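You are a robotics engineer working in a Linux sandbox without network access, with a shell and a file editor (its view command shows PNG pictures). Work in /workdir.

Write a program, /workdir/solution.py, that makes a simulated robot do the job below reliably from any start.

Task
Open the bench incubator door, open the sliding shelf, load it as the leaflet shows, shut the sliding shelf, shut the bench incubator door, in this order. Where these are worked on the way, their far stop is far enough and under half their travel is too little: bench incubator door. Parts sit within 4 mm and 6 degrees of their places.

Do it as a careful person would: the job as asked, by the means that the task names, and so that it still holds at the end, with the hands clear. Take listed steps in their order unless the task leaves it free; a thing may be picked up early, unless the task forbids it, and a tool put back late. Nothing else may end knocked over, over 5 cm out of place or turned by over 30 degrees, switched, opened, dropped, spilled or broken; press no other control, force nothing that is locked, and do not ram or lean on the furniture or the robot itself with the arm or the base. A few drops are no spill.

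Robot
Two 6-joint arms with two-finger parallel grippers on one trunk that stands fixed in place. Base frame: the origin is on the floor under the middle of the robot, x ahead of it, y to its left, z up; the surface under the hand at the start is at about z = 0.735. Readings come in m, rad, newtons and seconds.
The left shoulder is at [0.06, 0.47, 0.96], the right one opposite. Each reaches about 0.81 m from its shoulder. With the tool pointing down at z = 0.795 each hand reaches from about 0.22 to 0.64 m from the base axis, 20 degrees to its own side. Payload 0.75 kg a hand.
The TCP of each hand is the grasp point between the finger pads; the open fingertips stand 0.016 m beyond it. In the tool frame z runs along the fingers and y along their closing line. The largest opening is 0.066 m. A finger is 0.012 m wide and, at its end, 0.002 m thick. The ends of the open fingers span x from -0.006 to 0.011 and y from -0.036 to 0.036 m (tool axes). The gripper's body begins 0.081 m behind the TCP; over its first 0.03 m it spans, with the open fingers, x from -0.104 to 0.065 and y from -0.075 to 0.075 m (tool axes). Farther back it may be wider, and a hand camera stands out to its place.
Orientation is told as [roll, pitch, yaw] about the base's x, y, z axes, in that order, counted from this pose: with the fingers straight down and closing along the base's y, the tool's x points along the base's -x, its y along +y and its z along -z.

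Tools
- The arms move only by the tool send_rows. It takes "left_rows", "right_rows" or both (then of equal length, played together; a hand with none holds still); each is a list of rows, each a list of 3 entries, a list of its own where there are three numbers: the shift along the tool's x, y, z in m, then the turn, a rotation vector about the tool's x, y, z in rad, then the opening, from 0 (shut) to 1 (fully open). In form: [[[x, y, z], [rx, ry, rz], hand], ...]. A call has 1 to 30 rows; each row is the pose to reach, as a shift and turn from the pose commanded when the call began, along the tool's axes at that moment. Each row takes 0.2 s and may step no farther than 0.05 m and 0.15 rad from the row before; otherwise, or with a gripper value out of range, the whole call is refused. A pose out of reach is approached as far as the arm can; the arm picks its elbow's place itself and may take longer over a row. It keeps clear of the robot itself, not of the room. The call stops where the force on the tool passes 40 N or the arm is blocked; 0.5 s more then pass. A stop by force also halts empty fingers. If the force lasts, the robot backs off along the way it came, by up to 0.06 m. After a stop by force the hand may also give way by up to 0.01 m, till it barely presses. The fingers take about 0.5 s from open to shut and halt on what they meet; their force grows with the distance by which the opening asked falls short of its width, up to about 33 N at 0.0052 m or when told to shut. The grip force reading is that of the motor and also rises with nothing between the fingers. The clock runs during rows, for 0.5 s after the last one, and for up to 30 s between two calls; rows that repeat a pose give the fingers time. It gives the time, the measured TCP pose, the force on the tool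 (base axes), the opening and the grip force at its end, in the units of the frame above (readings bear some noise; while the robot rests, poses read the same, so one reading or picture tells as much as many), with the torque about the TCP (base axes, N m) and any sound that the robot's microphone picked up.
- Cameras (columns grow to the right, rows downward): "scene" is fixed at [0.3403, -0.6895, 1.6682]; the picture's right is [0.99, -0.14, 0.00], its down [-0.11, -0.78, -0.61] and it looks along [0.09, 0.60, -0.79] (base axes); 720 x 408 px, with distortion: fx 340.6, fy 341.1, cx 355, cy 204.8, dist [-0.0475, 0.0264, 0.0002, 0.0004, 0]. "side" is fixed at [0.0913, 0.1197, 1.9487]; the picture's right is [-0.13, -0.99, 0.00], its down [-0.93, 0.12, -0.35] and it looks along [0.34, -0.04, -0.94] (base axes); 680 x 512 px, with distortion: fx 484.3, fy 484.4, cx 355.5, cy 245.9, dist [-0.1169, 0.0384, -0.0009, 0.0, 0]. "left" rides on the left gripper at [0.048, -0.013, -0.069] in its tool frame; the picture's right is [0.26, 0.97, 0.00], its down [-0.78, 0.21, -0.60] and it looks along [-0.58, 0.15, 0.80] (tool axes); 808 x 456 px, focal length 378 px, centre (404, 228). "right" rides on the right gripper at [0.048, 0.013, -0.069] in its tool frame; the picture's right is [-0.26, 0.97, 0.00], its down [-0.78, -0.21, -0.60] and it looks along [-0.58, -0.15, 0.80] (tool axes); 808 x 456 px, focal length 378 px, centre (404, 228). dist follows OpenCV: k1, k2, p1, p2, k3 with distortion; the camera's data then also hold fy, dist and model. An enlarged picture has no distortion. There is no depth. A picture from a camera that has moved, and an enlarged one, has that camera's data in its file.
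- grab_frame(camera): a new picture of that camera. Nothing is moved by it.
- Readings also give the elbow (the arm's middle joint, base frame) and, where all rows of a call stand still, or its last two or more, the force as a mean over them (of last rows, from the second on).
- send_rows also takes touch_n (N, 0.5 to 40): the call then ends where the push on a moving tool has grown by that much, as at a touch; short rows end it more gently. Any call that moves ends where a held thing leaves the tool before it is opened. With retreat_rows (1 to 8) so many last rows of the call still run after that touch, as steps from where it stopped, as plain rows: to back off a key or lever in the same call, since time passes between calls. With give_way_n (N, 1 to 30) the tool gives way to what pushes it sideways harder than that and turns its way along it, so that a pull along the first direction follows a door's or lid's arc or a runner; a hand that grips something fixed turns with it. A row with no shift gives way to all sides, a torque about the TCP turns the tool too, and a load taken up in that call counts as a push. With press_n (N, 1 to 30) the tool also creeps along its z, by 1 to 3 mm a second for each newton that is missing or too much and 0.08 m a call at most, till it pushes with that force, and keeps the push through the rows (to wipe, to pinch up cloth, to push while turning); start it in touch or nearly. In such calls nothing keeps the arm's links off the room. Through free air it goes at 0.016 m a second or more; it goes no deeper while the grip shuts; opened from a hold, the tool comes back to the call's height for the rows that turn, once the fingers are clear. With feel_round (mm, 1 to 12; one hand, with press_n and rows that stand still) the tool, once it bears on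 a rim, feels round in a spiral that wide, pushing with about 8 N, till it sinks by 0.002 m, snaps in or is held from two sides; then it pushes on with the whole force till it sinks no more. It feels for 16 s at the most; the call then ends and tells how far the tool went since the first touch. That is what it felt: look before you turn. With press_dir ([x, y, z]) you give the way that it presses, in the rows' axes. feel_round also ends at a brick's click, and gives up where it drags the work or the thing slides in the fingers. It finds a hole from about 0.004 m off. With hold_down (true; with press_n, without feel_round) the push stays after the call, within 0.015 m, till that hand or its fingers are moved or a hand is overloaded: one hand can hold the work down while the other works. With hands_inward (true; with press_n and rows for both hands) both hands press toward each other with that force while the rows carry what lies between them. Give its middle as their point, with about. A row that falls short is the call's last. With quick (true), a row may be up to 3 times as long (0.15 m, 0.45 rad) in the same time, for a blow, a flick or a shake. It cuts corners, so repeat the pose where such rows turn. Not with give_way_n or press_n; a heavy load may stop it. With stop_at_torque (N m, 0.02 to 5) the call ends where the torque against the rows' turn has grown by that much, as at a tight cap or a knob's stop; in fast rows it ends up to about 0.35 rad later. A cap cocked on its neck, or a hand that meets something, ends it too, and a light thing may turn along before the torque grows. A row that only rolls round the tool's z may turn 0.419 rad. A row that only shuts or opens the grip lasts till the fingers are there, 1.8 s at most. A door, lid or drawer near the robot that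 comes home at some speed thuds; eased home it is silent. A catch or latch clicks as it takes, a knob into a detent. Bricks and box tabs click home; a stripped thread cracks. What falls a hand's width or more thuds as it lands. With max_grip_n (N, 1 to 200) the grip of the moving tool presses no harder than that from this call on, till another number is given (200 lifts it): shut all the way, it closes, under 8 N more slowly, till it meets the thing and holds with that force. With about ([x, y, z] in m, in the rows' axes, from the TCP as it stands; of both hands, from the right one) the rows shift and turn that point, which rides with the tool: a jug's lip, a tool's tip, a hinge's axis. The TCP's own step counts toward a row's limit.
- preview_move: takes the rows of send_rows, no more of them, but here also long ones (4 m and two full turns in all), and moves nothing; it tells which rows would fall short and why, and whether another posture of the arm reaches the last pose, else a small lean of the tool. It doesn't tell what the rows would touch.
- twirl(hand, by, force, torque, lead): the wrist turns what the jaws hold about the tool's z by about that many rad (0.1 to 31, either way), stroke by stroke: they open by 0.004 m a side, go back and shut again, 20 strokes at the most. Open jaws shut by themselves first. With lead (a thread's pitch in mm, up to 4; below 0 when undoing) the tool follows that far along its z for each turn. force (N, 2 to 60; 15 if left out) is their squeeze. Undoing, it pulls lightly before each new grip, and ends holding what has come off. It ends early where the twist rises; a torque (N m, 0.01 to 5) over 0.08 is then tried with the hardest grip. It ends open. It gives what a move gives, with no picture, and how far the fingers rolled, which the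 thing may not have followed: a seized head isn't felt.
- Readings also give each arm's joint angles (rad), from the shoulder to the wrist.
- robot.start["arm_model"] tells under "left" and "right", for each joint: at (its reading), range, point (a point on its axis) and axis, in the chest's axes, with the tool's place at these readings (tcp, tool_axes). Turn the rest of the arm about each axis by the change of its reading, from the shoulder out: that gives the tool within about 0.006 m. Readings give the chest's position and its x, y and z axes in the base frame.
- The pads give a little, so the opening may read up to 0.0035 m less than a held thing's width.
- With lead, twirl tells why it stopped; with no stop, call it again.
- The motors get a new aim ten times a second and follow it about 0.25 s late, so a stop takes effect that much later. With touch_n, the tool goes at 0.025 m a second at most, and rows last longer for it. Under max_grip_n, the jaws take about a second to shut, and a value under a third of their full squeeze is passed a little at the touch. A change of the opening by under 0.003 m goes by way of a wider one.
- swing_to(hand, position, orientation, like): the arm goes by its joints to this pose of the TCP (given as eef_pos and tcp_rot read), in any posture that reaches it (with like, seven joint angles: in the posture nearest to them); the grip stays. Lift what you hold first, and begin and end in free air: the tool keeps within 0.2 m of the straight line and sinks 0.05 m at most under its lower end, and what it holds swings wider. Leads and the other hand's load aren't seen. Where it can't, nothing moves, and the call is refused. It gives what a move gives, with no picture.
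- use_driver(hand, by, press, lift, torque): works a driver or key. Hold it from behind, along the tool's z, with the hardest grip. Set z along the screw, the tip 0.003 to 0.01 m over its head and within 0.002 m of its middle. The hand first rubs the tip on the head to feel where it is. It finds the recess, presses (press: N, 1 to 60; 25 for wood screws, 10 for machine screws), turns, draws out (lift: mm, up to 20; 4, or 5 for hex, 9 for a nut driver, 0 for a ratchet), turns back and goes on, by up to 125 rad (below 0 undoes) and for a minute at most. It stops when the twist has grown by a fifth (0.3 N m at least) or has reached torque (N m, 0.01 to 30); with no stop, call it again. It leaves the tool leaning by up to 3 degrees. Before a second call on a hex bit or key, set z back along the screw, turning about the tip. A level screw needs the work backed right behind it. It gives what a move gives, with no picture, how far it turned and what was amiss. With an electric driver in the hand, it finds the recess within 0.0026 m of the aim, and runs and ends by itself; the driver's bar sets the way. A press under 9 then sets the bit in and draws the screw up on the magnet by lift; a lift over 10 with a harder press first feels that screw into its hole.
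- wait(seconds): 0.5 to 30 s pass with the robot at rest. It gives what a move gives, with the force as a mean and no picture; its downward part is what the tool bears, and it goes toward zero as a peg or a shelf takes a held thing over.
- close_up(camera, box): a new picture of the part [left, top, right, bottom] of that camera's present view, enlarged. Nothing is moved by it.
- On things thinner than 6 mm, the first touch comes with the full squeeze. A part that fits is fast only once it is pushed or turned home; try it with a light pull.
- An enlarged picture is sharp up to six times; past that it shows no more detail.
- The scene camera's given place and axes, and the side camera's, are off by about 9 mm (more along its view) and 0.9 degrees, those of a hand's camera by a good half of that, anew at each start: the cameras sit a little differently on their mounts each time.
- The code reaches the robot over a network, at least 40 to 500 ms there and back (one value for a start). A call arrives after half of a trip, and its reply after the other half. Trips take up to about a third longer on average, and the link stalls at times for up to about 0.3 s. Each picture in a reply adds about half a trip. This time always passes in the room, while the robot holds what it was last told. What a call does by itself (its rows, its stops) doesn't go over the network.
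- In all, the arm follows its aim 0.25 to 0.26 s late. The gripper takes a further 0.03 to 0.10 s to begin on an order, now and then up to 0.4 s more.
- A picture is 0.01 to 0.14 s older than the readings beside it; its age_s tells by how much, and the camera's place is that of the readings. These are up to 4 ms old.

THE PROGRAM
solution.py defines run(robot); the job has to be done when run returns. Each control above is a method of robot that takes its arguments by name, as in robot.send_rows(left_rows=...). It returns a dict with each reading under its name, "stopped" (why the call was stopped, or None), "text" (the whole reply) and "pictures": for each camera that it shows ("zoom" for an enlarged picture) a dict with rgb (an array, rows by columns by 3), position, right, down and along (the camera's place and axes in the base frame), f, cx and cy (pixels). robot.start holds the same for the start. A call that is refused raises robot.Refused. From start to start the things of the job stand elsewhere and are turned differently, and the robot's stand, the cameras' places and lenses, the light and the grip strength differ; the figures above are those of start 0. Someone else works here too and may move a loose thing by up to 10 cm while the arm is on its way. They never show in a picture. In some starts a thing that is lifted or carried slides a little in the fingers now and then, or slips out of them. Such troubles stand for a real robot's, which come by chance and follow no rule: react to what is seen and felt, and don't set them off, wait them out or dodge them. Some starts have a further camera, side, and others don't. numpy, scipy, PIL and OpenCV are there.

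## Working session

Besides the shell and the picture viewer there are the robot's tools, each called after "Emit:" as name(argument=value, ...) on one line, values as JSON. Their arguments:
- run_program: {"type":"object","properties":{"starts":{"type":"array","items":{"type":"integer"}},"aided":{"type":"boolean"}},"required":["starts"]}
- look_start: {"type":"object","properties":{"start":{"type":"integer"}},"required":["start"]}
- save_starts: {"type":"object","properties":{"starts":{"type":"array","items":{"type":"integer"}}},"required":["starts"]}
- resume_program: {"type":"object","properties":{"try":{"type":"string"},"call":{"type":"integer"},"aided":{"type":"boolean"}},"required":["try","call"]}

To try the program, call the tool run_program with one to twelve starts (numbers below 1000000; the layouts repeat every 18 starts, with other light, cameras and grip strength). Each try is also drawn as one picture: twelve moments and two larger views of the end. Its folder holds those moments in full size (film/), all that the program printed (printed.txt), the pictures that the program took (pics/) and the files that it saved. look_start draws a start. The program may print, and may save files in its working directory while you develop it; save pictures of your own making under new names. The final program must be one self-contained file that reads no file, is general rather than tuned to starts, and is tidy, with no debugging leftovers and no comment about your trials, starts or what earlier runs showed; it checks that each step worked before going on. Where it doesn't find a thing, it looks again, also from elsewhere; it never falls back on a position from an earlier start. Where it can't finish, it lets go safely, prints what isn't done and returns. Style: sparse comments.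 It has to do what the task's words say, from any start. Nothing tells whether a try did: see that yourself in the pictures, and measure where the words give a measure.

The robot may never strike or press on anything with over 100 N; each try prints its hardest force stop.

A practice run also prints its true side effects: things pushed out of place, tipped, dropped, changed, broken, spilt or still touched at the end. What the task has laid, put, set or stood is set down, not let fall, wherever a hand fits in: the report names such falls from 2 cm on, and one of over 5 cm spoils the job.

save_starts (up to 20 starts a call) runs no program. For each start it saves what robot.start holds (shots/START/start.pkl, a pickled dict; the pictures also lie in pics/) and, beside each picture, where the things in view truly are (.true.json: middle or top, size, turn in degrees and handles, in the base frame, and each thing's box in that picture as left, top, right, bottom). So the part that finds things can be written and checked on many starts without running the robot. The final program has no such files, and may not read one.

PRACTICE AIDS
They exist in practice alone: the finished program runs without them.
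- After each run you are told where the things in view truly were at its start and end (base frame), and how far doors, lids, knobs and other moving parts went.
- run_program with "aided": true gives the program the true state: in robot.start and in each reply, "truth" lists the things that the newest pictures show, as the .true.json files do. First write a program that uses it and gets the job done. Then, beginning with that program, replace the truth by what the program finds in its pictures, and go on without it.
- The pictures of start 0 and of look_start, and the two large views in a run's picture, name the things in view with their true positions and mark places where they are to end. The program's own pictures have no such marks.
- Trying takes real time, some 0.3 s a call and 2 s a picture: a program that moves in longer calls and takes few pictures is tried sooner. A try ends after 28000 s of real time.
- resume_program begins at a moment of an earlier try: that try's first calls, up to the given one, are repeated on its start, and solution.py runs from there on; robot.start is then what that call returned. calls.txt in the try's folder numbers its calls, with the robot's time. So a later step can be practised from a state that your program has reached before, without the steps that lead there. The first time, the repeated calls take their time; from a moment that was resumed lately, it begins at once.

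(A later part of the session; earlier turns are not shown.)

```bash
cd /workdir && cat src/a_arm.py src/b_solid.py
```

```text
"""Load a bench incubator as its leaflet shows, with two soft arms and their hand cameras."""
import contextlib
import copy
import itertools

import cv2
import numpy as np
from scipy import ndimage, sparse
from scipy.sparse.csgraph import dijkstra
from scipy.spatial.transform import Rotation

DOWN = np.diag([-1.0, 1.0, -1.0])
UP = np.array([0, 0, 1.0])
SPAN = 0.066
TIP = 0.0164
PAD = 0.0033
WRIST = np.array([0, 0, 0, 1, 1, 1])
RANDOM = np.random.default_rng(0)


class Mishap(Exception):
    """A step went wrong."""


class Retry(Mishap):
    """A step went wrong in a way that a fresh attempt can mend."""


# ---------------------------------------------------------------- geometry

def turn(vector):
    return cv2.Rodrigues(np.asarray(vector, float).reshape(3, 1))[0]


def rotvec(matrix):
    return Rotation.from_matrix(matrix).as_rotvec()


def about(axis, angles):
    angles = np.asarray(angles, float)
    i, j = (axis + 1) % 3, (axis + 2) % 3
    out = np.zeros(angles.shape + (3, 3))
    out[..., axis, axis] = 1
    out[..., i, i] = out[..., j, j] = np.cos(angles)
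    out[..., j, i] = np.sin(angles)
    out[..., i, j] = -np.sin(angles)
    return out


def pose(rotation, place=(0, 0, 0)):
    out = np.zeros(np.shape(rotation)[:-2] + (4, 4))
    out[..., :3, :3], out[..., :3, 3], out[..., 3, 3] = rotation, place, 1
    return out


def flat(x=0.0, y=0.0, z=0.0, yaw=0.0):
    return pose(about(2, yaw), (x, y, z))


def twist(six):
    return pose(turn(six[3:]), six[:3])


def inverse(frame):
    return np.linalg.inv(frame)


def carry(frame, points):
    return np.asarray(points, float) @ frame[:3, :3].T + frame[:3, 3]


def yaw_of(frame):
    return np.arctan2(frame[1, 0], frame[0, 0])


def wrap(angle, period=2 * np.pi):
    return (angle + period / 2) % period - period / 2


def norm(vectors):
    return np.linalg.norm(vectors, axis=-1)


def unit(vectors):
    return vectors / (norm(vectors)[..., None] + 1e-12)


def between(first, last, count):
    spin = rotvec(last[:3, :3] @ first[:3, :3].T)
    return np.array([pose(turn(spin * t) @ first[:3, :3], first[:3, 3] * (1 - t) + last[:3, 3] * t)
                     for t in np.linspace(0, 1, count)])


# ---------------------------------------------------------------- arms

class Link:
    """The robot together with its latest readings."""

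    def __init__(self, robot):
        self.robot = robot
        self.readings, self.clicks = robot.start, 0

    def call(self, name, **arguments):
        try:
            reply = getattr(self.robot, name)(**arguments)
        except self.robot.Refused as refusal:
            raise Retry(f"{name} was refused: {refusal}") from None
        if "time_s" in reply:
            self.readings = reply
        self.clicks += "click" in str(reply.get("heard"))
        return reply


class Arm:
    """One arm, steered in true joint angles: the readings plus the calibrated offsets."""

    def __init__(self, link, name):
        self.link, self.name = link, name
        self.side = 1 if name == "left" else -1
        start = link.robot.start
        model = start["arm_model"][name]
        points = np.array(model["point"])
        upper = points[3] - points[1]
        self.shoulder = points[1] + start["chest position"]
        self.upper, self.fore = norm(upper), norm(points[5] - points[3])
        self.hand = norm(model["tcp"] - points[5])
        self.crook = np.arccos(upper[2] / self.upper) - model["at"][1]
        self.limits = np.array(model["range"])[[0, 1, 3, 4, 5, 6]] + [0.17, -0.17]
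        self.offsets = np.zeros(6)
        self.mount = self.given_mount = inverse(self.read_pose()) @ given_camera(start["pictures"][name])
        self.ordered = self.open_shot = None
        self.opening = SPAN
        self.heading = np.zeros(6)
        self.trim = np.zeros(6)
        self.aimed = self.q

    def frames(self, q):
        """Tool pose, a point on each joint's axis, and the axes."""
        q = np.asarray(q, float)
        waist = about(2, q[..., 0])
        fore = waist @ about(1, q[..., 1] + q[..., 2])
        rolled = fore @ about(2, q[..., 3])
        tool = rolled @ about(1, q[..., 4]) @ about(2, q[..., 5])
        elbow = self.shoulder + self.upper * (waist @ about(1, q[..., 1] + self.crook))[..., 2]
        wrist = elbow + self.fore * fore[..., 2]
        shoulder = np.broadcast_to(self.shoulder, elbow.shape)
        points = np.stack([shoulder, shoulder, elbow, wrist, wrist, wrist], -2)
        axes = np.stack([waist[..., 2], waist[..., 1], waist[..., 1],
                         fore[..., 2], rolled[..., 1], tool[..., 2]], -2)
        return pose(tool, wrist + self.hand * tool[..., 2]), points, axes

    def forward(self, q):
        return self.frames(q)[0]

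    def angles(self, tool):
        tool = np.asarray(tool)
        reach = tool[..., :3, 3] - self.hand * tool[..., :3, 2] - self.shoulder
        cosine = (norm(reach) ** 2 - self.upper ** 2 - self.fore ** 2) / (2 * self.upper * self.fore)
        bend = np.arccos(np.clip(cosine, -1, 1))
        waist = np.arctan2(reach[..., 1], reach[..., 0])
        lean = (np.arctan2(norm(reach[..., :2]), reach[..., 2])
                - np.arctan2(self.fore * np.sin(bend), self.upper + self.fore * np.cos(bend)))
        rest = np.swapaxes(about(2, waist) @ about(1, lean + bend), -1, -2) @ tool[..., :3, :3]
        return np.stack([waist, lean - self.crook, bend + self.crook,
                         np.arctan2(rest[..., 1, 2], rest[..., 0, 2]),
                         np.arccos(np.clip(rest[..., 2, 2], -1, 1)),
                         np.arctan2(rest[..., 2, 1], -rest[..., 2, 0])], -1)

    def allows(self, q, slack=0.0):
        inside = (q > self.limits[:, 0] - slack) & (q < self.limits[:, 1] + slack)
        return inside.all(-1) & (q[..., 2] - self.crook > 0.52 - slack) & (q[..., 4] > 0.3 - slack)

    def read_pose(self):
        readings = self.link.readings
        rotation = Rotation.from_euler("xyz", readings[self.name + "_tcp_rot"]).as_matrix() @ DOWN
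        return pose(rotation, readings[self.name + "_eef_pos"])

    @property
    def q(self):
        return self.angles(self.read_pose()) + self.offsets

    @property
    def tool(self):
        return self.forward(self.q)

    @property
    def gap(self):
        return self.link.readings[self.name + "_opening"]

    @property
    def force(self):
        return np.array(self.link.readings[self.name + "_wrist_force"])

    def order_for(self, q, heading):
        """The pose to command so that sag and friction leave the joints at q."""
        tool, points, axes = self.frames(q)
        weights = ((2, 7.8, (points[1] + points[2]) / 2), (3, 8.8, (points[2] + points[3]) / 2),
                   (5, 8.8, carry(tool, [-0.01, 0, -0.11])))
        torque = np.zeros(6)
        for joints, weight, place in weights:
            torque[:joints] += (axes * np.cross(place - points, [0, 0, -weight])).sum(1)[:joints]
        sag = torque * [0, 0.003, 0.0022, 0.011, 0, 0]
        friction = np.abs(torque) * [0, 0.0016, 0, 0, 0, 0] + [0.0037, 0.008, 0.009, 0.0027, 0.004, 0.0035]
        return self.forward(q - self.offsets - sag + friction * heading + self.trim)

    def resync(self):
        """Make the commanded pose known again, where the arm stands."""
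        self.heading, self.trim, self.aimed = np.zeros(6), np.zeros(6), self.q
        order = self.order_for(self.q, self.heading)
        angles = Rotation.from_matrix(order[:3, :3] @ DOWN).as_euler("xyz")
        self.ordered = self.read_pose()
        self.link.call("swing_to", hand=self.name, position=order[:3, 3].tolist(), orientation=angles.tolist())
        self.ordered = order

    def play(self, path, **options):
        """Send one row for each set of joint angles."""
        if self.ordered is None:
            self.resync()
        orders, last = [self.ordered], self.aimed
        for q in path:
            self.heading = np.clip(self.heading + (q - last) / 0.0005, -1, 1)
            order, last = self.order_for(q, self.heading), q
            step = inverse(orders[-1]) @ order
            count = int(max(norm(step[:3, 3]) / 0.048, norm(rotvec(step[:3, :3])) / 0.145))
            orders.extend(between(orders[-1], order, count + 2)[1:])
        self.aimed = last
        for first in range(1, len(orders), 30):
            self.send(orders[first:first + 30], **options)

    def send(self, orders, **options):
        steps = inverse(self.ordered) @ np.array(orders)
        rows = [[step[:3, 3].tolist(), rotvec(step[:3, :3]).tolist(), self.opening / SPAN] for step in steps]
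        reply = self.link.call("send_rows", **{self.name + "_rows": rows}, **options)
        self.ordered = None if reply["stopped"] else orders[-1]
        if reply["stopped"]:
            self.aimed = self.q
            raise Retry(f"the {self.name} arm was stopped: {reply['stopped']}")

    def follow(self, corners, pace=0.035, **options):
        """Go through joint angles, easing in and out; pace is the longest step of a row."""
        corners = np.vstack([self.aimed, corners])
        steps = np.diff(corners, axis=0)
        sizes = np.maximum(norm(steps * [0.5, 0.4, 0.3, 0.2, 0.2, 0]), 0.27 * np.abs(steps[:, 0] - steps[:, 5]))
        along = np.r_[0, np.cumsum(sizes + 1e-9)]
        for count in itertools.count(2):
            row = np.arange(count)
            speeds = np.minimum(pace, np.minimum(0.008 * (row + 1) ** 1.3, 0.0012 * (count - row) ** 2))
            if speeds.sum() >= along[-1]:
                break
        marks = np.cumsum(speeds) / speeds.sum() * along[-1]
        self.play(np.stack([np.interp(marks, along, joint) for joint in corners.T], 1), **options)

    def line(self, goal, pace=0.02, **options):
        self.follow(self.angles(between(self.forward(self.aimed), goal, 9)[1:]), pace, **options)

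    def correct(self):
        """Push on with the joints that fell short, and bring back those that went too far."""
        error = self.aimed - self.q
        turning = (error * self.heading < 0.9 * np.abs(error)) & (np.abs(error) > 0.004)
        self.heading = np.where(turning, np.sign(error), self.heading)
        self.trim += 0.7 * error.clip(-0.008, 0.008) * ~turning
        self.play([self.aimed] * 2)

    def relax(self):
        """Order the pose that the arm has, so that it stops pushing."""
        self.aimed, self.heading = self.q, np.zeros(6)
        self.play([self.aimed])

    def aim(self, goal, point):
        """Trim the wrist so that the shoulder alone takes a point of the hand to its place at goal.

        The heavy joints stick and slip, so they rest; a fading shake frees the light ones of friction.
        """
        self.aimed, self.heading = self.q, np.zeros(6)
        for done in range(9):
            q = self.q
            for _ in range(2):
                tool, points, axes = self.frames(q)
                here = carry(tool, point)
                effect = np.c_[np.cross(axes, here - points), 0.05 * axes[:, 2]].T * [0, 1, 0, 1, 1, 1]
                error = np.r_[carry(goal, point) - here, 0.05 * rotvec(goal[:3, :3] @ tool[:3, :3].T)[2]]
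                q = q + np.linalg.solve(effect.T @ effect + 1e-4 * np.eye(6), effect.T @ error)
            change = np.clip((q - self.q) * WRIST, -0.05, 0.05)
            dbg('      aim', effect @ change * 1e3, (q - self.q) * 1e3)  # DEV
            if done and norm((effect @ change)[[0, 1, 3]]) < 0.00035 + 0.00006 * done:
                break
            self.trim += (self.aimed - self.q) * (1 - 0.6 * WRIST)
            self.aimed = self.q + change
            self.send([self.order_for(self.aimed + WRIST * shake / 1000, self.heading)
                       for shake in (17, -17, 14, -13, 11, -10, 8, -6, 4, 0)])

    def dip(self, height):
        """Lower the hand to a height by the shoulder alone."""
        tool = self.forward(self.aimed)
        self.follow(self.aimed + np.eye(6)[1] * (tool[2, 3] - height) / norm((tool[:3, 3] - self.shoulder)[:2]), 0.003)

    def stir(self):
        """Feel for an opening: the wrist leads the fingertips out along a small spiral and back."""
        radii = np.r_[np.linspace(0.008, 0.021, 20), np.linspace(0.018, 0, 8)]
        self.send([self.order_for(self.aimed + radius * np.array([0, 0, 0, np.cos(row), np.sin(row), 0]), self.heading)
                   for row, radius in enumerate(radii)])

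    def grip(self, opening, **options):
        if self.ordered is None:
            self.resync()
        self.opening = float(np.clip(opening, 0, SPAN))
        self.send([self.ordered], **options)

    def look(self):
        shot = Shot(self, self.link.call("grab_frame", camera=self.name)["pictures"][self.name])
        if self.opening == SPAN:
            self.open_shot = shot
        return shot


def given_camera(picture):
    axes = np.stack([picture["right"], picture["down"], picture["along"]], 1)
    return pose(Rotation.from_matrix(axes).as_matrix(), picture["position"])


# ---------------------------------------------------------------- solids

CORNERS = np.array(list(itertools.product((-1, 1), repeat=3)), float)[:, ::-1]


def block(x, y, z, frame=np.eye(4)):
    """The eight corners of a box, from its limits in mm."""
    limits = np.array([x, y, z]) / 1000
    return carry(frame, limits.mean(1) + CORNERS * np.ptp(limits, axis=1) / 2)[None]


def loft(*sections):
    """Solids between rectangles (z, x from, x to, y from, y to) in mm."""
    rings = [[(x, y, z) for y in (y0, y1) for x in (x0, x1)] for z, x0, x1, y0, y1 in sections]
    return np.array([a + b for a, b in zip(rings, rings[1:])]) / 1000


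def join(*solids):
    return np.concatenate([np.zeros((0, 8, 3)), *solids])


FINGER = loft((16.4, -1.7, 8.5, 0, 2), (-52, -23, 30, 0, 25), (-75, -17, 24, 0, 25))
PALM = join(loft((-75, -20, 19, -75, 75), (-97.5, -27, 19, -75, 75)),
            loft((-97, -38, 14, -15, 15), (-133, -42, 18, -18, 18)),
            loft((-92, -106, -80, -21, 21), (-137, -106, -30, -21, 21)),
            loft((-68, 44, 62, -25, -3), (-91, 19, 65, -26, 0)))
WRIST_LINK = join(block((-15, 14), (-27, 27), (-12, 62)), block((-36, 12), (-17, 17), (10, 67)))
FOREARM = loft((15, -18, 18, -24, 24), (-70, -22, 22, -27, 27), (-330, -40, 40, -40, 40))


def fingers(gap):
    one = FINGER + [0, gap / 2, 0]
    return join(one, one * [1, -1, 1])


def arm_solids(arm, q, gap, load=join()):
    """The solids of hand, load and forearm for each row of q."""
    tool, points, axes = arm.frames(q)
    groups = [(tool, join(fingers(gap), PALM * [1, arm.side, 1], load))]
    for along, solid in ((axes[:, 5], WRIST_LINK), (axes[:, 3], FOREARM)):
        groups.append((pose(np.stack([np.cross(axes[:, 4], along), axes[:, 4], along], -1), points[:, 5]), solid))
    return np.concatenate([solids @ np.swapaxes(frames[:, None, :3, :3], -1, -2) + frames[:, None, None, :3, 3]
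                           for frames, solids in groups], 1)


def box_axes(boxes):
    edges = boxes[:, [1, 2, 4]] - boxes[:, :1]
    return boxes.mean(1), unit(edges), norm(edges) / 2


def clearance(solids, boxes, enough=0.02):
    """For each group of convex solids, its separation from the nearest box (below zero: overlap)."""
    result = np.full(len(solids), enough)
    low, high = solids.min(2), solids.max(2)
    close = np.ones(solids.shape[:2] + (len(boxes),), bool)
    for axis in range(3):
        close &= low[..., axis, None] < boxes[..., axis].max(1) + enough
        close &= high[..., axis, None] > boxes[..., axis].min(1) - enough
    middles, axes, halves = box_axes(boxes)
    pairs = np.argwhere(close)
    for first in range(0, len(pairs), 3000):
        group, part, box = pairs[first:first + 3000].T
        local = (solids[group, part] - middles[box, None]) @ np.swapaxes(axes[box], 1, 2)
        square = (np.maximum(local.min(1), -local.max(1)) - halves[box]).max(1)
        near = square < enough
        local, half = local[near], halves[box[near]]
        edges = local[:, [1, 2, 4, 5, 6, 7]] - local[:, [0, 0, 0, 1, 2, 3]]
        faces = np.cross(edges[:, [0, 0, 0, 1, 1]], edges[:, [1, 2, 5, 2, 5]])
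        ways = unit(np.concatenate([faces, np.cross(edges[:, :, None], np.eye(3)).reshape(-1, 18, 3) + 1e-8], 1))
        spans = local @ np.swapaxes(ways, 1, 2)
        apart = np.maximum(spans.min(1), -spans.max(1)) - (np.abs(ways) @ half[:, :, None])[..., 0]
        np.minimum.at(result, group[near], np.maximum(square[near], apart.max(1, initial=-1)))
    return result


def hidden(eye, points, boxes):
    """Which points have a box between them and the eye."""
    middles, axes, halves = box_axes(boxes)
    start = np.einsum("bij,bj->bi", axes, eye - middles)[:, None]
    rays = (points - eye) @ np.swapaxes(axes, 1, 2) + 1e-12
    reach = np.abs((halves[:, None] - 0.0003) / rays)
    enter, leave = (-start / rays - reach).max(2), (-start / rays + reach).min(2)
    return ((enter < leave) & (enter > 0) & (leave < 1)).any(0)
```

```bash
cd /workdir && cat src/c_vision.py src/d_calib.py
```

```text
# ---------------------------------------------------------------- pictures

GLARE = 238
FINGER_OUTLINE = np.array([(-1.7, 0, 16.4), (8.5, 0, 16.4), (-23, 5, -52), (21.6, 32, -52), (-22, 40, -47)]) / 1000


class Shot:
    """A picture of a hand camera with the place it was taken from."""

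    def __init__(self, arm, picture):
        self.arm, self.rgb, self.gap = arm, picture["rgb"], arm.gap
        self.focal, self.centre = picture["f"], np.array([picture["cx"], picture["cy"]]) - 0.5
        self.given = given_camera(picture)
        self.given_mount = inverse(arm.read_pose()) @ self.given
        self.locate()

    def stand(self, tool):
        self.tool, self.camera = tool, tool @ self.arm.mount
        self.eye = self.camera[:3, 3]
        return self

    def locate(self):
        self.read = self.arm.angles(self.given @ inverse(self.arm.given_mount))
        self.stand(self.arm.forward(self.read + self.arm.offsets))
        self.free = np.zeros(self.rgb.shape[:2], np.uint8)
        self.free[3:-3, 3:-3] = 1
        for side in (1, -1):
            self.blank(carry(self.tool, (FINGER_OUTLINE + [0, self.gap / 2, 0]) * [1, side, 1]))

    def blank(self, points):
        """Disregard the part of the picture that these points span."""
        hull = cv2.convexHull(self.project(points).astype(np.int32))
        cv2.fillConvexPoly(self.free, hull, 0)
        cv2.polylines(self.free, [hull], True, 0, 9)

    def project(self, points):
        local = (points - self.eye) @ self.camera[:3, :3]
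        return local[..., :2] / np.maximum(local[..., 2:], 0.002) * self.focal + self.centre

    def rays(self, pixels):
        return unit(np.c_[(pixels - self.centre) / self.focal, np.ones(len(pixels))])

    def on_level(self, pixels, height):
        rays = self.rays(pixels) @ self.camera[:3, :3].T
        return self.eye + rays * (height - self.eye[2]) / np.minimum(rays[:, 2:], -0.01)

    def shows(self, points, blockers=join()):
        pixels = np.clip(self.project(points), 0, np.array(self.free.shape[::-1]) - 1).astype(int)
        seen = self.free[pixels[:, 1], pixels[:, 0]] > 0
        seen[seen] = ~hidden(self.eye, points[seen], blockers)
        return seen

    def colours(self, pixels):
        pixels = pixels.astype(np.float32)
        return cv2.remap(self.rgb, pixels[..., 0], pixels[..., 1], cv2.INTER_LINEAR,
                         borderMode=cv2.BORDER_REPLICATE).astype(np.float32)


def edge(first, last, one, other, rim=True, radius=0.0, step=3.0):
    """Samples along an edge (mm): point, tangent, both normals, (silhouette only, rounding, blank inside), tint."""
    first, last = np.array(first, float), np.array(last, float)
    count = max(1, round(norm(last - first) / step))
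    points = first + (last - first) * (np.arange(count)[:, None] + 0.5) / count
    return np.array([[point / 1000, unit(last - first), one, other, (rim, radius / 1000, 0), (0, 0, 0)]
                     for point in points])


def tinted(tint, *edges):
    """Edges whose inside differs from their outside in this direction of colour."""
    edges = np.concatenate(edges)
    edges[:, 5] = tint
    return edges


def prism(corners, low, high, radius=0.0, step=3.0, lid=False):
    """Edges of an upright prism. Only its silhouette counts, and with lid its whole top outline."""
    corners = np.array(corners, float)
    sides = unit(np.roll(corners, -1, 0) - corners)
    normals = np.c_[sides[:, 1], -sides[:, 0], np.zeros(len(corners))]
    mitres = (normals + np.roll(normals, 1, 0))[:, :2]
    corners = corners - 2 * radius * mitres / norm(mitres)[:, None] ** 2
    low, high, parts = low + radius, high - radius, []
    for a, b, normal, before in zip(corners, np.roll(corners, -1, 0), normals, np.roll(normals, 1, 0)):
        parts.append(edge([*a, high], [*b, high], (0, 0, 1), normal, not lid, radius, step))
        if high > low:
            parts.append(edge([*a, low], [*b, low], (0, 0, -1), normal, True, radius, step))
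            parts.append(edge([*a, low], [*a, high], normal, before, True, radius, step))
    return np.concatenate(parts)


def outline(corners, height, step=3.0):
    return prism(corners, height, height, step=step, lid=True)


def rectangle(length, width, x=0.0, y=0.0):
    return np.array([(-1, -1), (1, -1), (1, 1), (-1, 1)]) * [length / 2, width / 2] + [x, y]


def circle(radius, x=0.0, y=0.0, count=36):
    angles = np.arange(count) * 2 * np.pi / count
    return np.c_[np.cos(angles), np.sin(angles)] * radius / np.cos(np.pi / count) + [x, y]


def moved(frame, edges):
    out = edges.copy()
    out[:, :4] = edges[:, :4] @ frame[:3, :3].T
    out[:, 0] += frame[:3, 3]
    return out


def trace(edges, shots, basis, reach, blockers):
    """Contrast across each visible edge sample, and how the sample moves as the basis frame is twisted."""
    inset = 28 * int(edges[:, 4, 2].any())
    steps = np.arange(-reach - 1 - inset, reach + 2)
    profiles, effects = [np.zeros((0, 2 * reach + 1))], [np.zeros((0, 6))]
    for shot in shots:
        facing = (edges[:, 2:4] * (shot.eye - edges[:, :1])).sum(2) > 0
        seen = edges[np.where(edges[:, 4, 0] > 0, facing[:, 0] != facing[:, 1], facing[:, 0])]
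        seen = seen[shot.shows(seen[:, 0], blockers)]
        sight = unit(seen[:, 0] - shot.eye)
        across = np.cross(seen[:, 1], sight)
        seen, across = seen[norm(across) > 0.3], unit(across[norm(across) > 0.3])
        if not len(seen):
            continue
        across *= np.where((across * (seen[:, 2] * seen[:, 4, :1] + seen[:, 3])).sum(1, keepdims=True) < 0, -1, 1)
        points = seen[:, 0] + across * seen[:, 4, 1:2]
        pixels = shot.project(points)
        along = unit(shot.project(points + 1e-4 * seen[:, 1]) - pixels)
        normal = along[:, ::-1] * [1, -1]
        scale = ((shot.project(points + 1e-4 * across) - pixels) * normal).sum(1, keepdims=True) / 1e-4
        line = pixels[:, None] + (normal * np.sign(scale))[:, None] * steps[:, None]
        strip = sum(shot.colours(line + along[:, None] * aside) for aside in (-2, -1, 0, 1, 2)) / 5
        change = strip[:, :-2] - strip[:, 2:]
        contrast = np.where(seen[:, 5:].any(2), (change * seen[:, 5:]).sum(2).clip(0), norm(change))
        if inset:
            inner = ndimage.maximum_filter1d(contrast, 25)[:, 12:12 - inset]
            contrast = (contrast[:, inset:] - 4 * (inner - 25).clip(0)).clip(0)
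        effect = np.abs(scale) * np.c_[across @ basis[:3, :3], np.cross(points - basis[:3, 3], across) @ basis[:3, :3]]
        glaring = strip[:, np.abs(steps) < 5].min((1, 2)) > GLARE
        kept = ~glaring | (np.arange(len(seen)) % 4 == 0) | (reach > 5)
        profiles.append(contrast[kept])
        effects.append(effect[kept])
    return np.concatenate(profiles), np.concatenate(effects)


def nearest_peaks(profiles, expected, width):
    """For each profile, the place of the clearest peak near the expected one, and its weight."""
    before, here, after = profiles[:, :-2], profiles[:, 1:-1], profiles[:, 2:]
    places = np.arange(here.shape[1]) - here.shape[1] // 2 + (after - before) / np.maximum(
        2 * (2 * here - before - after), 1e-6)
    weights = ((here >= before) & (here > after)) * here ** 2 / (here ** 2 + 12 ** 2)
    weights = weights / (1 + ((places - expected[:, None]) / width) ** 2) ** 2
    best = (np.arange(len(here)), weights.argmax(1))
    return np.where(weights[best] > 0, places[best], 0), weights[best]


class Fit:
    """The pose near a guess at which a model's edges match the pictures.

    spread gives how far off the guess may be (three shifts, three turns) in the axes of basis.
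    """

    def __init__(self, edges, guess, shots, spread, blockers=join(), basis=None):
        self.frame, self.basis = guess, guess if basis is None else basis
        self.spread, self.change = np.array(spread, float) + 1e-7, np.zeros(6)
        profiles, effects = trace(moved(guess, edges), shots, self.basis, 36, blockers)
        self.count, self.support = len(effects), 0.0
        if self.count < 12:
            return
        self.shift(self.search(profiles, effects))
        for widths in ((2.5, 2, 1.5), (1.5, 1.2, 1.2)):
            profiles, effects = trace(moved(self.frame, edges), shots, self.basis, 5, blockers)
            step, prior = np.zeros(6), np.diag(9 / self.spread ** 2)
            for width in widths:
                places, weights = nearest_peaks(profiles, effects @ step, width)
                self.firmness = effects.T * weights @ effects
                self.pull = effects.T * weights @ places
                step = np.linalg.solve(self.firmness + prior, self.pull - prior @ self.change)
            self.pull -= self.firmness @ step
            self.shift(step)
        self.count, mean = len(weights), weights.sum() / (len(weights) + 5)
        sides = np.c_[effects[:, :2], -effects[:, :2]].argmax(1)
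        by_side = (np.bincount(sides, weights, 4) + 5 * mean) / (np.bincount(sides, minlength=4) + 5)
        self.support = np.sqrt(mean * min(mean, 2 * by_side.min()))

    def shift(self, step):
        after = self.basis @ twist(step)
        self.frame, self.basis = after @ inverse(self.basis) @ self.frame, after
        self.change += step

    def search(self, profiles, effects):
        random = np.random.default_rng(0)
        some = random.permutation(len(effects))[:350]
        profiles, effects = profiles[some], effects[some].astype(np.float32)
        crests = (profiles >= ndimage.maximum_filter1d(profiles, 3)) * profiles / (profiles + 30) * (profiles > 8)
        places = np.arange(crests.shape[1])
        best = np.zeros((1, 6))
        for size, width, count in ((1, 2.5, 3000), (0.25, 1.6, 1500), (0.08, 1.0, 800)):
            smooth = np.max([np.roll(crests, k, 1) * np.exp(-(k / width) ** 2 / 2) for k in range(-6, 7)], 0)
            smooth[:, [0, -1]] = 0.15
            trials = best[np.arange(count) % len(best)] + random.uniform(-size, size, (count, 6)) * self.spread
            trials = np.vstack([best, trials]).astype(np.float32)
            index = np.clip(trials @ effects.T + (len(places) / 2), 0, places[-1]).astype(np.int32)
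            scores = smooth[np.arange(len(effects)), index].mean(1)
            scores *= 1 - 0.03 * ((trials / self.spread) ** 2).mean(1)
            best = trials[np.argsort(-scores)[:12]]
        return best[0].astype(float)


def best_fit(fits):
    return max(fits, key=lambda fit: fit.support)


# ---------------------------------------------------------------- calibration

FINGER_EDGES = (((0, 0, 15.55), (7, 0.1, 15.8)), ((-2.3, 0.17, 13), (-15.7, 3.8, -25)),
                ((9.02, 2.6, 13), (14.01, 13.63, -12)))
FAULTS = [0.02, 0.015, 0.015, 0.05, 0.05, 0.05, 0.008, 0.008, 0.008, 0.012, 0.012, 0.012]


def features(shot):
    grey = cv2.cvtColor(shot.rgb, cv2.COLOR_RGB2GRAY)
    dark = cv2.morphologyEx((grey < 60).astype(np.uint8), cv2.MORPH_OPEN, np.ones((15, 15)))
    sift = cv2.SIFT_create(700, contrastThreshold=0.02, enable_precise_upscale=True)
    keys, codes = sift.detectAndCompute(grey, 1 - cv2.dilate(dark, np.ones((19, 19))))
    small = [i for i, key in enumerate(keys) if key.size < 14]
    if len(small) < 2:
        return np.zeros((2, 3)), np.zeros((2, 128))
    return shot.rays(np.array([keys[i].pt for i in small])), unit(np.sqrt(codes[small]))


def matches(shots):
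    """Pairs of rays that look at the same spot: both pictures' numbers, then both rays."""
    found, rows = [features(shot) for shot in shots], []
    for i, j in itertools.combinations(range(len(shots)), 2):
        likeness = found[i][1] @ found[j][1].T
        a, b = np.arange(len(likeness)), likeness.argmax(1)
        top, mutual = likeness[a, b], likeness.argmax(0)[b] == a
        likeness[a, b] = 0
        sure = mutual & (1 - top < 0.6 * (1 - likeness.max(1)))
        rows.append(np.c_[np.tile([i, j], (sure.sum(), 1)), found[i][0][sure], found[j][0][b[sure]]])
    rows = np.concatenate(rows)
    return rows[:, 0].astype(int), rows[:, 1].astype(int), rows[:, 2:5], rows[:, 5:]


def finger_fit(arm, shots):
    """How the fingers, the only sharp thing in the mean of an arm's pictures, lie before its camera."""
    mean = copy.copy(shots[0])
    mean.rgb = (sum(shot.rgb.astype(np.float32) for shot in shots) / len(shots)).astype(np.uint8)
    half = 500 * np.mean([shot.gap for shot in shots])
    mean.free = np.pad(np.ones_like(mean.free)[8:-8, 8:-8], 8)
    edges = np.concatenate([edge(*((np.array(line) + [0, half, 0]) * [1, side, 1]), (0, 0, -1), (0, 0, -1), False, 0, 1)
                            for line in FINGER_EDGES for side in (1, -1)])
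    return Fit(edges, mean.tool, [mean], [0.003, 0.003, 0.005, 0.003, 0.003, 0.01], basis=mean.camera)


class Calibration:
    """Finds joint offsets and camera mounts that make matched rays meet."""

    def __init__(self, arms, shots):
        self.arms, self.shots = arms, shots
        self.pairs = matches(shots)
        self.values = np.zeros(24 + 6 * len(shots))
        self.firmness = np.diag(np.r_[FAULTS * 2, np.tile([1.5e-4] * 3 + [5e-4] * 3, len(shots))] ** -2.0)
        self.pull = np.zeros(len(self.values))
        for arm in arms:
            mounts = np.mean([shot.given_mount for shot in self.of(arm)], 0)
            arm.given_mount = pose(Rotation.from_matrix(mounts[:3, :3]).as_matrix(), mounts[:3, 3])
        self.apply()
        self.solve((30, 20, 20, 12, 8, 5, 3, 2, 2, 1.5, 1, 1))
        for number, arm in enumerate(arms):
            fit, part = finger_fit(arm, self.of(arm)), slice(12 * number + 6, 12 * number + 12)
            dbg('fingers', arm.name, round(fit.support, 2), fit.change * 1e3)  # DEV
            if fit.support > 0.6:
                soften = np.linalg.inv(np.eye(6) + fit.firmness @ np.diag([1.5e-4] * 3 + [1e-3] * 3) ** 2)
                self.firmness[part, part] += soften @ fit.firmness
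                self.pull[part] = soften @ (fit.firmness @ (self.values[part] - fit.change) - fit.pull)
        self.solve((1.5, 1, 0.7, 0.7, 0.5, 0.5))

    def of(self, arm):
        return [shot for shot in self.shots if shot.arm is arm]

    def apply(self):
        for arm, faults in zip(self.arms, self.values[:24].reshape(2, 12)):
            arm.offsets, arm.mount = faults[:6].copy(), arm.given_mount @ twist(faults[6:])
        for shot in self.shots:
            shot.locate()

    def cameras(self, loose):
        """Each picture's camera pose, and how these follow from the unknowns."""
        count = len(self.shots)
        cameras, effect = np.zeros((count, 4, 4)), np.c_[np.zeros((6 * count, 24)), np.eye(6 * count) * loose]
        for k, (shot, own) in enumerate(zip(self.shots, self.values[24:].reshape(-1, 6))):
            _, points, axes = shot.arm.frames(shot.read + shot.arm.offsets)
            first = 12 * self.arms.index(shot.arm)
            effect[6 * k:6 * k + 6, first:first + 12] = np.c_[np.c_[np.cross(axes, shot.eye - points), axes].T,
                                                              np.kron(np.eye(2), shot.camera[:3, :3])]
            cameras[k] = pose(turn(own[3:]) @ shot.camera[:3, :3], shot.eye + own[:3])
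        return cameras, effect

    def solve(self, widths):
        i, j, first, second = self.pairs
        count, six = len(self.shots), np.arange(6)
        for width in widths:
            cameras, effect = self.cameras(width < 1.9)
            a = np.einsum("nij,nj->ni", cameras[i, :3, :3], first)
            b = np.einsum("nij,nj->ni", cameras[j, :3, :3], second)
            base, plane = cameras[j, :3, 3] - cameras[i, :3, 3], np.cross(a, b)
            turn_a, turn_b = np.cross(a, np.cross(b, base)), np.cross(b, np.cross(base, a))
            pixel = np.hypot(norm(turn_a), norm(turn_b)) / self.shots[0].focal + 1e-9
            misses = (plane * base).sum(1) / pixel
            ahead = (np.cross(base, b) * plane).sum(1) > 0.12 * norm(plane) ** 2
            weights = ahead / (1 + (misses / width) ** 2) ** 2
            weights /= (1 + np.bincount(i * count + j, weights)[i * count + j] / 30) * max(width, 0.6) ** 2
            slopes = sparse.csr_matrix(((np.c_[-plane, turn_a, plane, turn_b] / pixel[:, None]).ravel(),
                                        np.c_[6 * i[:, None] + six, 6 * j[:, None] + six].ravel(),
                                        12 * np.arange(len(i) + 1)), (len(i), 6 * count))
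            firmness = effect.T @ (slopes.T @ slopes.multiply(weights[:, None])).toarray() @ effect + self.firmness
            self.values += np.linalg.solve(firmness, self.pull - self.firmness @ self.values
                                           - effect.T @ (slopes.T @ (weights * misses)))
            self.apply()
        self.doubt = np.sqrt(np.diag(np.linalg.inv(firmness))[:24])

    def level(self, landmarks, blockers):
        """Solve again, knowing at which height each landmark (edges, frame, height) stands."""
        effects = self.cameras(False)[1].reshape(len(self.shots), 6, -1)
        for edges, frame, height in landmarks:
            total = drift = 0
            for shot, effect in zip(self.shots, effects):
                profiles, slopes = trace(moved(frame, edges), [shot], flat(*shot.eye), 5, blockers)
                firmness = slopes.T[:3] * nearest_peaks(profiles, np.zeros(len(slopes)), 1.2)[1] @ slopes
                total, drift = total + firmness[:, :3], drift + firmness @ effect
            rise = np.linalg.solve(total, drift)[2]
            self.firmness += np.outer(rise, rise) / 0.0004 ** 2
            self.pull += rise * (rise @ self.values + height - frame[2, 3]) / 0.0004 ** 2
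        self.solve((1, 0.7, 0.5, 0.5))
```

```bash
cd /workdir && cat src/e_scene.py src/f_find.py
```

```text
# ---------------------------------------------------------------- what is on the bench

TABLE = 0.735
TRAY_HEIGHT, DECK_HEIGHT = 0.024, 0.088
LIGHT, PINK, ORANGE, YELLOW = np.array([(0.6, 0.6, 0.6), (1.4, -1, -0.4), (1, 0, -1), (0.5, 0.5, -1)])
BLUE = -ORANGE


class Nest:
    """Four corner guides on the shelf, in mm."""

    def __init__(self, x, y, length, width, arm, height, tint):
        self.frame, self.height = flat(x / 1000, y / 1000), height / 1000
        shape = np.array([(0, 0), (0, -arm), (2.3, -arm), (2.3, 2.3), (-arm, 2.3), (-arm, 0)]) + [length / 2, width / 2]
        corners = [(shape * [i, j] + [x, y], i * j) for i in (1, -1) for j in (1, -1)]
        self.edges = tinted(tint, *[prism(corner[::way], 0, height) for corner, way in corners])
        self.solid = join(*[block(*corner[[k, 3]].T, (0, height)) for corner, _ in corners for k in (1, 5)])


NESTS = {"pan": Nest(64.2, -52.6, 53, 133, 16, 7.5, -LIGHT), "logger": Nest(74.5, 89, 33, 53, 10, 7, -LIGHT),
         "carrier": Nest(-17.7, 89, 131, 89, 16, 6, -LIGHT), "orange": Nest(-20, -12.7, 75.3, 53.3, 10, 60.5, ORANGE),
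         "blue": Nest(-20, -99, 75.3, 53.3, 10, 60.5, BLUE)}
WELLS = np.array([(42, 22.25, 6), (42, -22.25, 6), (-42, -22.25, 6), (-42, 22.25, 6)]) / 1000
WELL_DEPTH = 0.0032

SHELF = join(block((-90, 92), (-138, 138), (-4, 0)), *[nest.solid for nest in NESTS.values()])
SHELF_HANDLE = block((-115, -91), (27, 35), (0, 37))
SHELF_EDGES = np.concatenate([nest.edges for nest in NESTS.values()])

FRONT = pose(np.array([[0, 0, -1], [-1, 0, 0], [0, 1, 0]]))
CABINET = join(block((0, 245), (-164, 164), (204, 239)), block((0, 245), (-164, 164), (0, 79)),
               block((0, 245), (146, 164), (0, 239)), block((0, 245), (-164, -146), (0, 239)),
               block((225, 245), (-164, 164), (0, 239)), block((-10, 4), (-177, -163), (65, 207)))
CABINET_EDGES = moved(FRONT, tinted(-LIGHT, outline(rectangle(52, 16.2, 65.1, 224.1), 0.4),
                                    outline(rectangle(52, 16.2, 123.4, 224.1), 0.4),
                                    outline(rectangle(322, 21.5, 0, 222), 0.4, 6)))
DOOR = block((-14, 1), (8.5, 335), (65, 206))
DOOR_HANDLE = block((-53, -14), (303, 317), (100, 192))
DOOR_EDGES = tinted(LIGHT, outline(rectangle(14.6, 326.2, -6.8, 171.6), 206.6, 4))
GROUND = join(block((-200, 182), (-900, 900), (0, 838)), block((200, 1000), (-900, 900), (0, 1000 * TABLE)))
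ROOM = join(block((-600, 500), (640, 900), (0, 900)), block((10, 300), (195, 640), (0, 85)),
            block((70, 300), (195, 640), (0, 285)))


class Grasp:
    """A hold with the pads, bite above their tips, at (x, y, z) of a thing (mm).

    A held thing can slide, swing about the closing line and, by give, turn about the other two axes.
    """

    def __init__(self, width, x, z, pitch, flip=0, yaw=0.0, roll=0.0, y=0.0, bite=5, slack=14, cost=0.0,
                 give=(0.01, 0.01)):
        self.pads = flat(PAD, 0, TIP - bite / 1000) @ pose(DOWN @ about(2, flip * np.pi) @ about(1, -pitch))
        self.tool = pose(about(2, yaw) @ about(0, roll), np.array([x, y, z]) / 1000) @ inverse(self.pads)
        self.play = np.array([0.006, 0.001, 0.006, give[0], 0.17, give[1]])
        self.width, self.ajar, self.wide = np.array([width, width + 4, width + slack]) / 1000
        self.cost = cost + 2 * pitch ** 2 + 2 * roll ** 2 + abs(x) / 20
        self.args = (width, x, round(z), float(pitch), flip, round(yaw, 1), roll)  # DEV

    def holds(self, gap):
        return max(self.width - 0.005, self.width / 2) < gap < self.width + 0.003

    def fit(self, kind, shot, held, blockers):
        """The fit of a thing that was held so. The more it would have given way, the better the fit must be."""
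        pads = shot.tool @ self.pads

        def attempt(share, *change):
            guess = pads @ twist(self.play * [0, 0, *change, 0]) @ inverse(self.pads) @ held
            return kind.fit(guess, [shot], self.play * share, blockers, pads)

        fit, slid = attempt(0.25, 0, 0, 0), attempt(1, 0, 0, 0)
        if slid.support > fit.support + 0.06:
            fit = slid
        if fit.support > GOOD_FIT:
            return fit
        far = best_fit([attempt(1, 0, x, y) for x in (-3, 0, 3) for y in (-3, -1.5, 0, 1.5, 3)]
                       + [attempt(1, z, 0, 0) for z in (-1, -2, -3)])
        return far if far.support > GOOD_FIT + 0.1 and far.count > 0.7 * fit.count else fit


class Kind:
    """A sort of thing. Its mark is the patch by which it is spotted: tint, outline and place (mm).

    Its lies are its frames on a level floor: upright, then as it may have fallen (quarter turns about z and y).
    """

    def __init__(self, name, tint, mark, mark_at, edges, solid, turns, grasps, raised=0.0, falls=(), sideways=None):
        self.name, self.tint, self.mark, self.mark_at = name, tint, mark, np.array(mark_at) / 1000
        self.edges, self.solid, self.grasps = np.concatenate(edges), join(*solid), grasps
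        self.sideways = np.concatenate(sideways or edges)
        self.turns = flat(yaw=np.arange(turns) * 2 * np.pi / turns)
        self.round, self.raised, self.lies = turns > 2, raised, [flat()]
        for spin, tip in falls:
            rotation = about(1, tip * np.pi / 2) @ about(2, spin * np.pi / 2)
            corners = self.solid.reshape(-1, 3) @ rotation.T
            self.lies.append(pose(rotation, -np.r_[corners.mean(0)[:2], corners[:, 2].min()]))

    def edges_at(self, frame):
        return self.edges if abs(frame[2, 2]) > 0.5 else self.sideways

    def lying(self, lie):
        """The sort of thing that this one looks like when it lies so."""
        other = copy.copy(self)
        other.edges = moved(lie, self.edges_at(lie))
        if abs(lie[2, 2]) < 0.5:
            size = np.ptp(carry(lie, self.solid), axis=(0, 1))
            other.mark, other.mark_at, other.round = rectangle(*1000 * size[:2]), 0.8 * size * UP, False
        return other

    def fit(self, guess, shots, spread, blockers, basis=None):
        """The best fit near a guess, whichever way round the thing's print lies."""
        turns = self.turns[:1] if self.round else self.turns
        blockers = blockers if self.round else join(blockers, carry(guess, self.solid[1:]))
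        return best_fit(Fit(moved(half, self.edges_at(guess)), guess, shots, spread, blockers, basis) for half in turns)

    def fit_leaning(self, guess, shots, blockers):
        """The best fit near a guess, for a thing that may lean on something."""
        spread = [0.006, 0.006, 0.006, 0.12, 0.12, 0 if self.round else 0.1]
        fit = self.fit(guess, shots, spread, blockers)
        if fit.support > GOOD_FIT + 0.1:
            return fit
        leaning = best_fit(self.fit(guess @ twist(np.r_[0, 0, 0.006, tilt, 0]), shots, spread, blockers)
                           for tilt in circle(0.22, count=8))
        return leaning if leaning.support > fit.support + 0.1 else fit


def flask(name, tint):
    cap = moved(pose(about(1, -np.pi / 2), (0, 0, 0.0147)), prism(circle(10.4, count=24), 43, 58.5, step=1.5))
    liquid = prism(rectangle(67.3, 44.1), 1.6, 6.4)
    grasps = [Grasp(50, x, z, pitch, flip, cost=z / 6 - 2)
              for x in (-10, 0, 8) for z in (14, 20) for pitch in LEANS for flip in (0, 1)]
    grasps += [Grasp(21, -51, 14.7, pitch, flip, roll=roll, bite=4.5, slack=8, cost=15 + 60 * flip, give=(0.12, 0.02))
               for pitch in (0, -0.2, -0.35, -0.45, -0.55, -0.7) for roll in (0, -0.3, -0.45, -0.55, -0.65)
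               for flip in (0, 1)]
    return Kind(name + " flask", tint, rectangle(25.9, 39.8), (15, 0, 26.3),
                [tinted(tint, outline(rectangle(25.9, 39.8, 15), 26.3, 1.5), cap),
                 tinted(PINK, liquid[liquid[:, 0, 0] < -0.01])],
                [block((-36, 36), (-25, 25), (0, 26)), block((-59, -36), (-10.5, 10.5), (4, 25.5))],
                1, grasps, raised=TRAY_HEIGHT)


def wick():
    """The outline of the pan's white wick. Seen at a slant, its near side is bounded by the rim."""
    own, rim = outline(rectangle(120.5, 41), 19.4), outline(rectangle(125, 45), 23.5)
    own[:, 3], own[:, 4, 0] = unit(2 * own[:, 3] - UP), True
    rim[:, 2] = rim[:, 3] = unit(2 * rim[:, 3] - UP)
    own[:, 4, 2] = rim[:, 4, 2] = True
    return tinted(LIGHT, own, rim)


LEANS = (-0.75, -0.5, -0.25, 0, 0.25, 0.5, 0.75)
STEEP = np.outer((1, -1), (0.65, 0.79, 0.92, 1.57, 2.22, 2.36, 2.49)).ravel()
FLASKS = {"orange": flask("orange", ORANGE), "blue": flask("blue", BLUE)}
LOGGER = Kind("logger", YELLOW + LIGHT / 3, rectangle(49, 29), (0, 0, 17),
              [tinted(YELLOW + LIGHT / 3, prism(rectangle(50, 30), 0, 20, 3.5, 1.5)),
               tinted(-YELLOW, outline(rectangle(38.2, 16.3, 0, 4.5), 20, 1.5))],
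              [block((-25, 25), (-15, 15), (0, 20))], 2,
              [Grasp(width, 0, z, pitch, yaw=yaw, cost=z / 6 - 2) for width, yaw in ((30, 0), (50, np.pi / 2))
               for z in (12, 15) for pitch in LEANS + (-0.62, 0.62)]
              + [Grasp(width, 0, 10 + 2 * np.cos(pitch), pitch, yaw=yaw, cost=60)
                 for width, yaw in ((30, 0), (50, np.pi / 2)) for pitch in STEEP],
              falls=((1, 1), (3, 1), (0, 1), (2, 1), (0, 2)))
PAN = Kind("pan", LIGHT / 2, rectangle(123, 43), (0, 0, 20), [wick()], [block((-65, 65), (-25, 25), (0, 24))], 2,
           [Grasp(50, x, 12, pitch) for x in (-30, 0, 30) for pitch in LEANS])
PAN_PINCH = Grasp(2.4, 64, 24.2, 0.52, 1, np.pi / 2, y=-12, give=(0.12, 0.1))
PAN_WAY = np.array([flat(-0.012, 0.089), flat(0.029, 0.1, 0, 0.3), flat(0.07, 0.06, 0, 0.38)]) @ flat(yaw=np.pi / 2)
CARRIER = Kind("carrier", -LIGHT / 2, rectangle(128, 86), (0, 0, 4),
               [tinted(-LIGHT, outline(rectangle(128, 86), 4))],
               [block((-64, 64), (-43, 43), (0, 4)), block((-3, 3), (-19, 19), (0, 34))], 2,
               [Grasp(6, 0, 20, pitch, yaw=np.pi / 2) for pitch in LEANS]
               + [Grasp(38, 0, 20, pitch, cost=25) for pitch in LEANS])
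AGAR = outline(circle(16.9, count=60), 4.5)
DISH = Kind("dish", PINK + LIGHT / 3, circle(18.3), (0, 0, 7),
            [tinted(PINK, AGAR, moved(pose(DOWN, 0.0065 * UP), AGAR)), tinted(LIGHT, prism(circle(19.25), 4.5, 12))],
            [block((-19.3, 19.3), (-8, 8), (0, 12), flat(yaw=k * np.pi / 4)) for k in range(4)], 24,
            [Grasp(38.5, 0, 10 + 3 * abs(pitch), pitch) for pitch in (-0.45, -0.3, -0.15, 0, 0.15, 0.3, 0.45)]
            + [Grasp(38.5, 0, 6 + 6 * np.cos(pitch), pitch, cost=60) for pitch in STEEP], falls=((0, 1), (0, 2)),
            sideways=[tinted(2 * PINK, prism(circle(16.7, count=60), 1, 4.5)), prism(circle(19.25), 4.5, 12)])
STOCK = {PAN: 1, CARRIER: 1, LOGGER: 1, DISH: 4, FLASKS["orange"]: 3, FLASKS["blue"]: 3}


# ---------------------------------------------------------------- finding things

CELL = 0.002
GOOD_FIT, POOR_FIT = 0.33, 0.2
AREA = np.array([(0.18, -0.7), (0.76, 0.72)])
FLOORS = TABLE + np.array([0, TRAY_HEIGHT, 0.092, 0.114, 0.144])


def likeness(shot, tint):
    """How much of a tint each pixel has, against the picture's own grey."""
    rgb = cv2.blur(shot.rgb, (3, 3)).astype(np.float32) + 20
    return np.log(rgb) @ np.float32(tint) * 2.5


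def slopes(shots, tint, low, size, height, blockers):
    """A map, at one height, of how the likeness to a tint changes, averaged over the pictures."""
    total, views = np.zeros((2, *size), np.float32), np.full(size, 0.15, np.float32)
    for shot in shots:
        first, last = (np.clip((shot.eye[:2] + reach - low) / CELL, 0, size).astype(int) for reach in (-0.3, 0.3))
        if min(last - first) < 8:
            continue
        window = np.s_[first[0]:last[0], first[1]:last[1]]
        points = np.dstack([*(np.mgrid[window] * CELL + low[:, None, None]), np.full(last - first, height)])
        coarse = points[2::4, 2::4]
        seen = shot.shows(coarse.reshape(-1, 3), blockers).reshape(coarse.shape[:2]).astype(np.float32)
        seen = cv2.resize(seen, points.shape[1::-1]) > 0.99
        weight = seen * unit(shot.eye - points)[..., 2] ** 2
        pixels = shot.project(points).astype(np.float32)
        level = cv2.remap(likeness(shot, tint), pixels[..., 0], pixels[..., 1], cv2.INTER_LINEAR)
        slope = np.array(np.gradient(cv2.GaussianBlur(level, (0, 0), 0.8)))
        total[(..., *window)] += weight * slope / (np.hypot(*slope) + 0.15)
        views[window] += weight
    return total / views


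def spot(kind, shots, floor, blockers, area=AREA, most=3):
    """Fits of the likeliest things of a kind that stand at the height of floor."""
    size = ((area[1] - area[0]) / CELL).astype(int)
    field = slopes(shots, kind.tint, area[0], size, floor + kind.mark_at[2], blockers)
    yaws, scores = np.arange(1 if kind.round else 30) * np.pi / 30, []
    for yaw in yaws:
        shape = np.zeros((91, 91), np.uint8)
        corners = kind.mark @ about(2, yaw)[:2, :2].T / (1000 * CELL) + 45
        cv2.fillPoly(shape, [np.round(corners[:, ::-1] * 16).astype(np.int32)], 255, cv2.LINE_AA, 4)
        pattern = np.array(np.gradient(shape.astype(np.float32)))
        pattern /= np.hypot(*pattern).sum()
        scores.append(sum(cv2.filter2D(field[k], -1, pattern[k], borderType=cv2.BORDER_CONSTANT) for k in (0, 1)))
    best, fits = np.max(scores, 0), []
    for _ in range(most):
        i, j = np.unravel_index(best.argmax(), size)
        if best[i, j] < 0.12:
            break
        place = flat(*(area[0] + CELL * np.array([i, j])), floor, yaws[np.argmax([score[i, j] for score in scores])])
        spread = [0.005, 0.005, 0.005, 0, 0, 0 if kind.round else 0.12]
        fit = max((Fit(kind.edges, place @ flat(yaw=yaw) @ flat(-kind.mark_at[0]), shots, spread, blockers)
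                   for yaw in (0, np.pi)), key=lambda fit: fit.support * fit.count)
        fit.score = best[i, j]
        fits.append(fit)
        cv2.circle(best, (int(j), int(i)), 15, 0, -1)
    return fits


def sightings(kind, shots, blockers, area):
    """Fits of a thing that may have come down on anything, and in any of its lies."""
    for floor, lie in itertools.product(FLOORS, kind.lies):
        for fit in spot(kind.lying(lie), shots, floor, blockers, area):
            fit.frame = fit.frame @ lie
            doubtful = lie[2, 2] > 0.5 and 0.1 < fit.support < GOOD_FIT
            yield kind.fit_leaning(fit.frame, shots, blockers) if doubtful else fit


def find_cabinet(shots):
    """The incubator's frame, by way of its two red displays."""
    digits = [np.zeros((0, 3))]
    for shot in shots:
        red, green, blue = cv2.split(shot.rgb.astype(np.float32))
        lit = (red > 90) & (red > 2.5 * np.maximum(green, blue)) & (cv2.blur(green, (9, 9)) < 60)
        digits.append(shot.on_level(np.argwhere(lit)[:, ::-1], TABLE + 0.224))
    digits = np.concatenate(digits)[:, :2]
    digits = digits[((digits > AREA[0]) & (digits < AREA[1])).all(1)]
    if len(digits) < 30:
        return None
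    some = digits[::1 + len(digits) // 500]
    crowd = (np.abs(some[:, None] - some) < [0.02, 0.065]).all(2)
    x, y = np.percentile(some[crowd[crowd.sum(1).argmax()]], [10, 90], axis=0).mean(0)
    fit = best_fit(Fit(CABINET_EDGES, flat(x, y + 0.094 + shift, TABLE), shots, [0.015, 0.015, 0.006, 0, 0, 0.06])
                   for shift in (-0.02, 0, 0.02))
    dbg('cabinet', len(digits), x, y + 0.094, fit.support, fit.count, fit.frame[:3, 3] * 1e3, np.degrees(yaw_of(fit.frame)))  # DEV
    return fit.frame if fit.support > 0.3 else None
```

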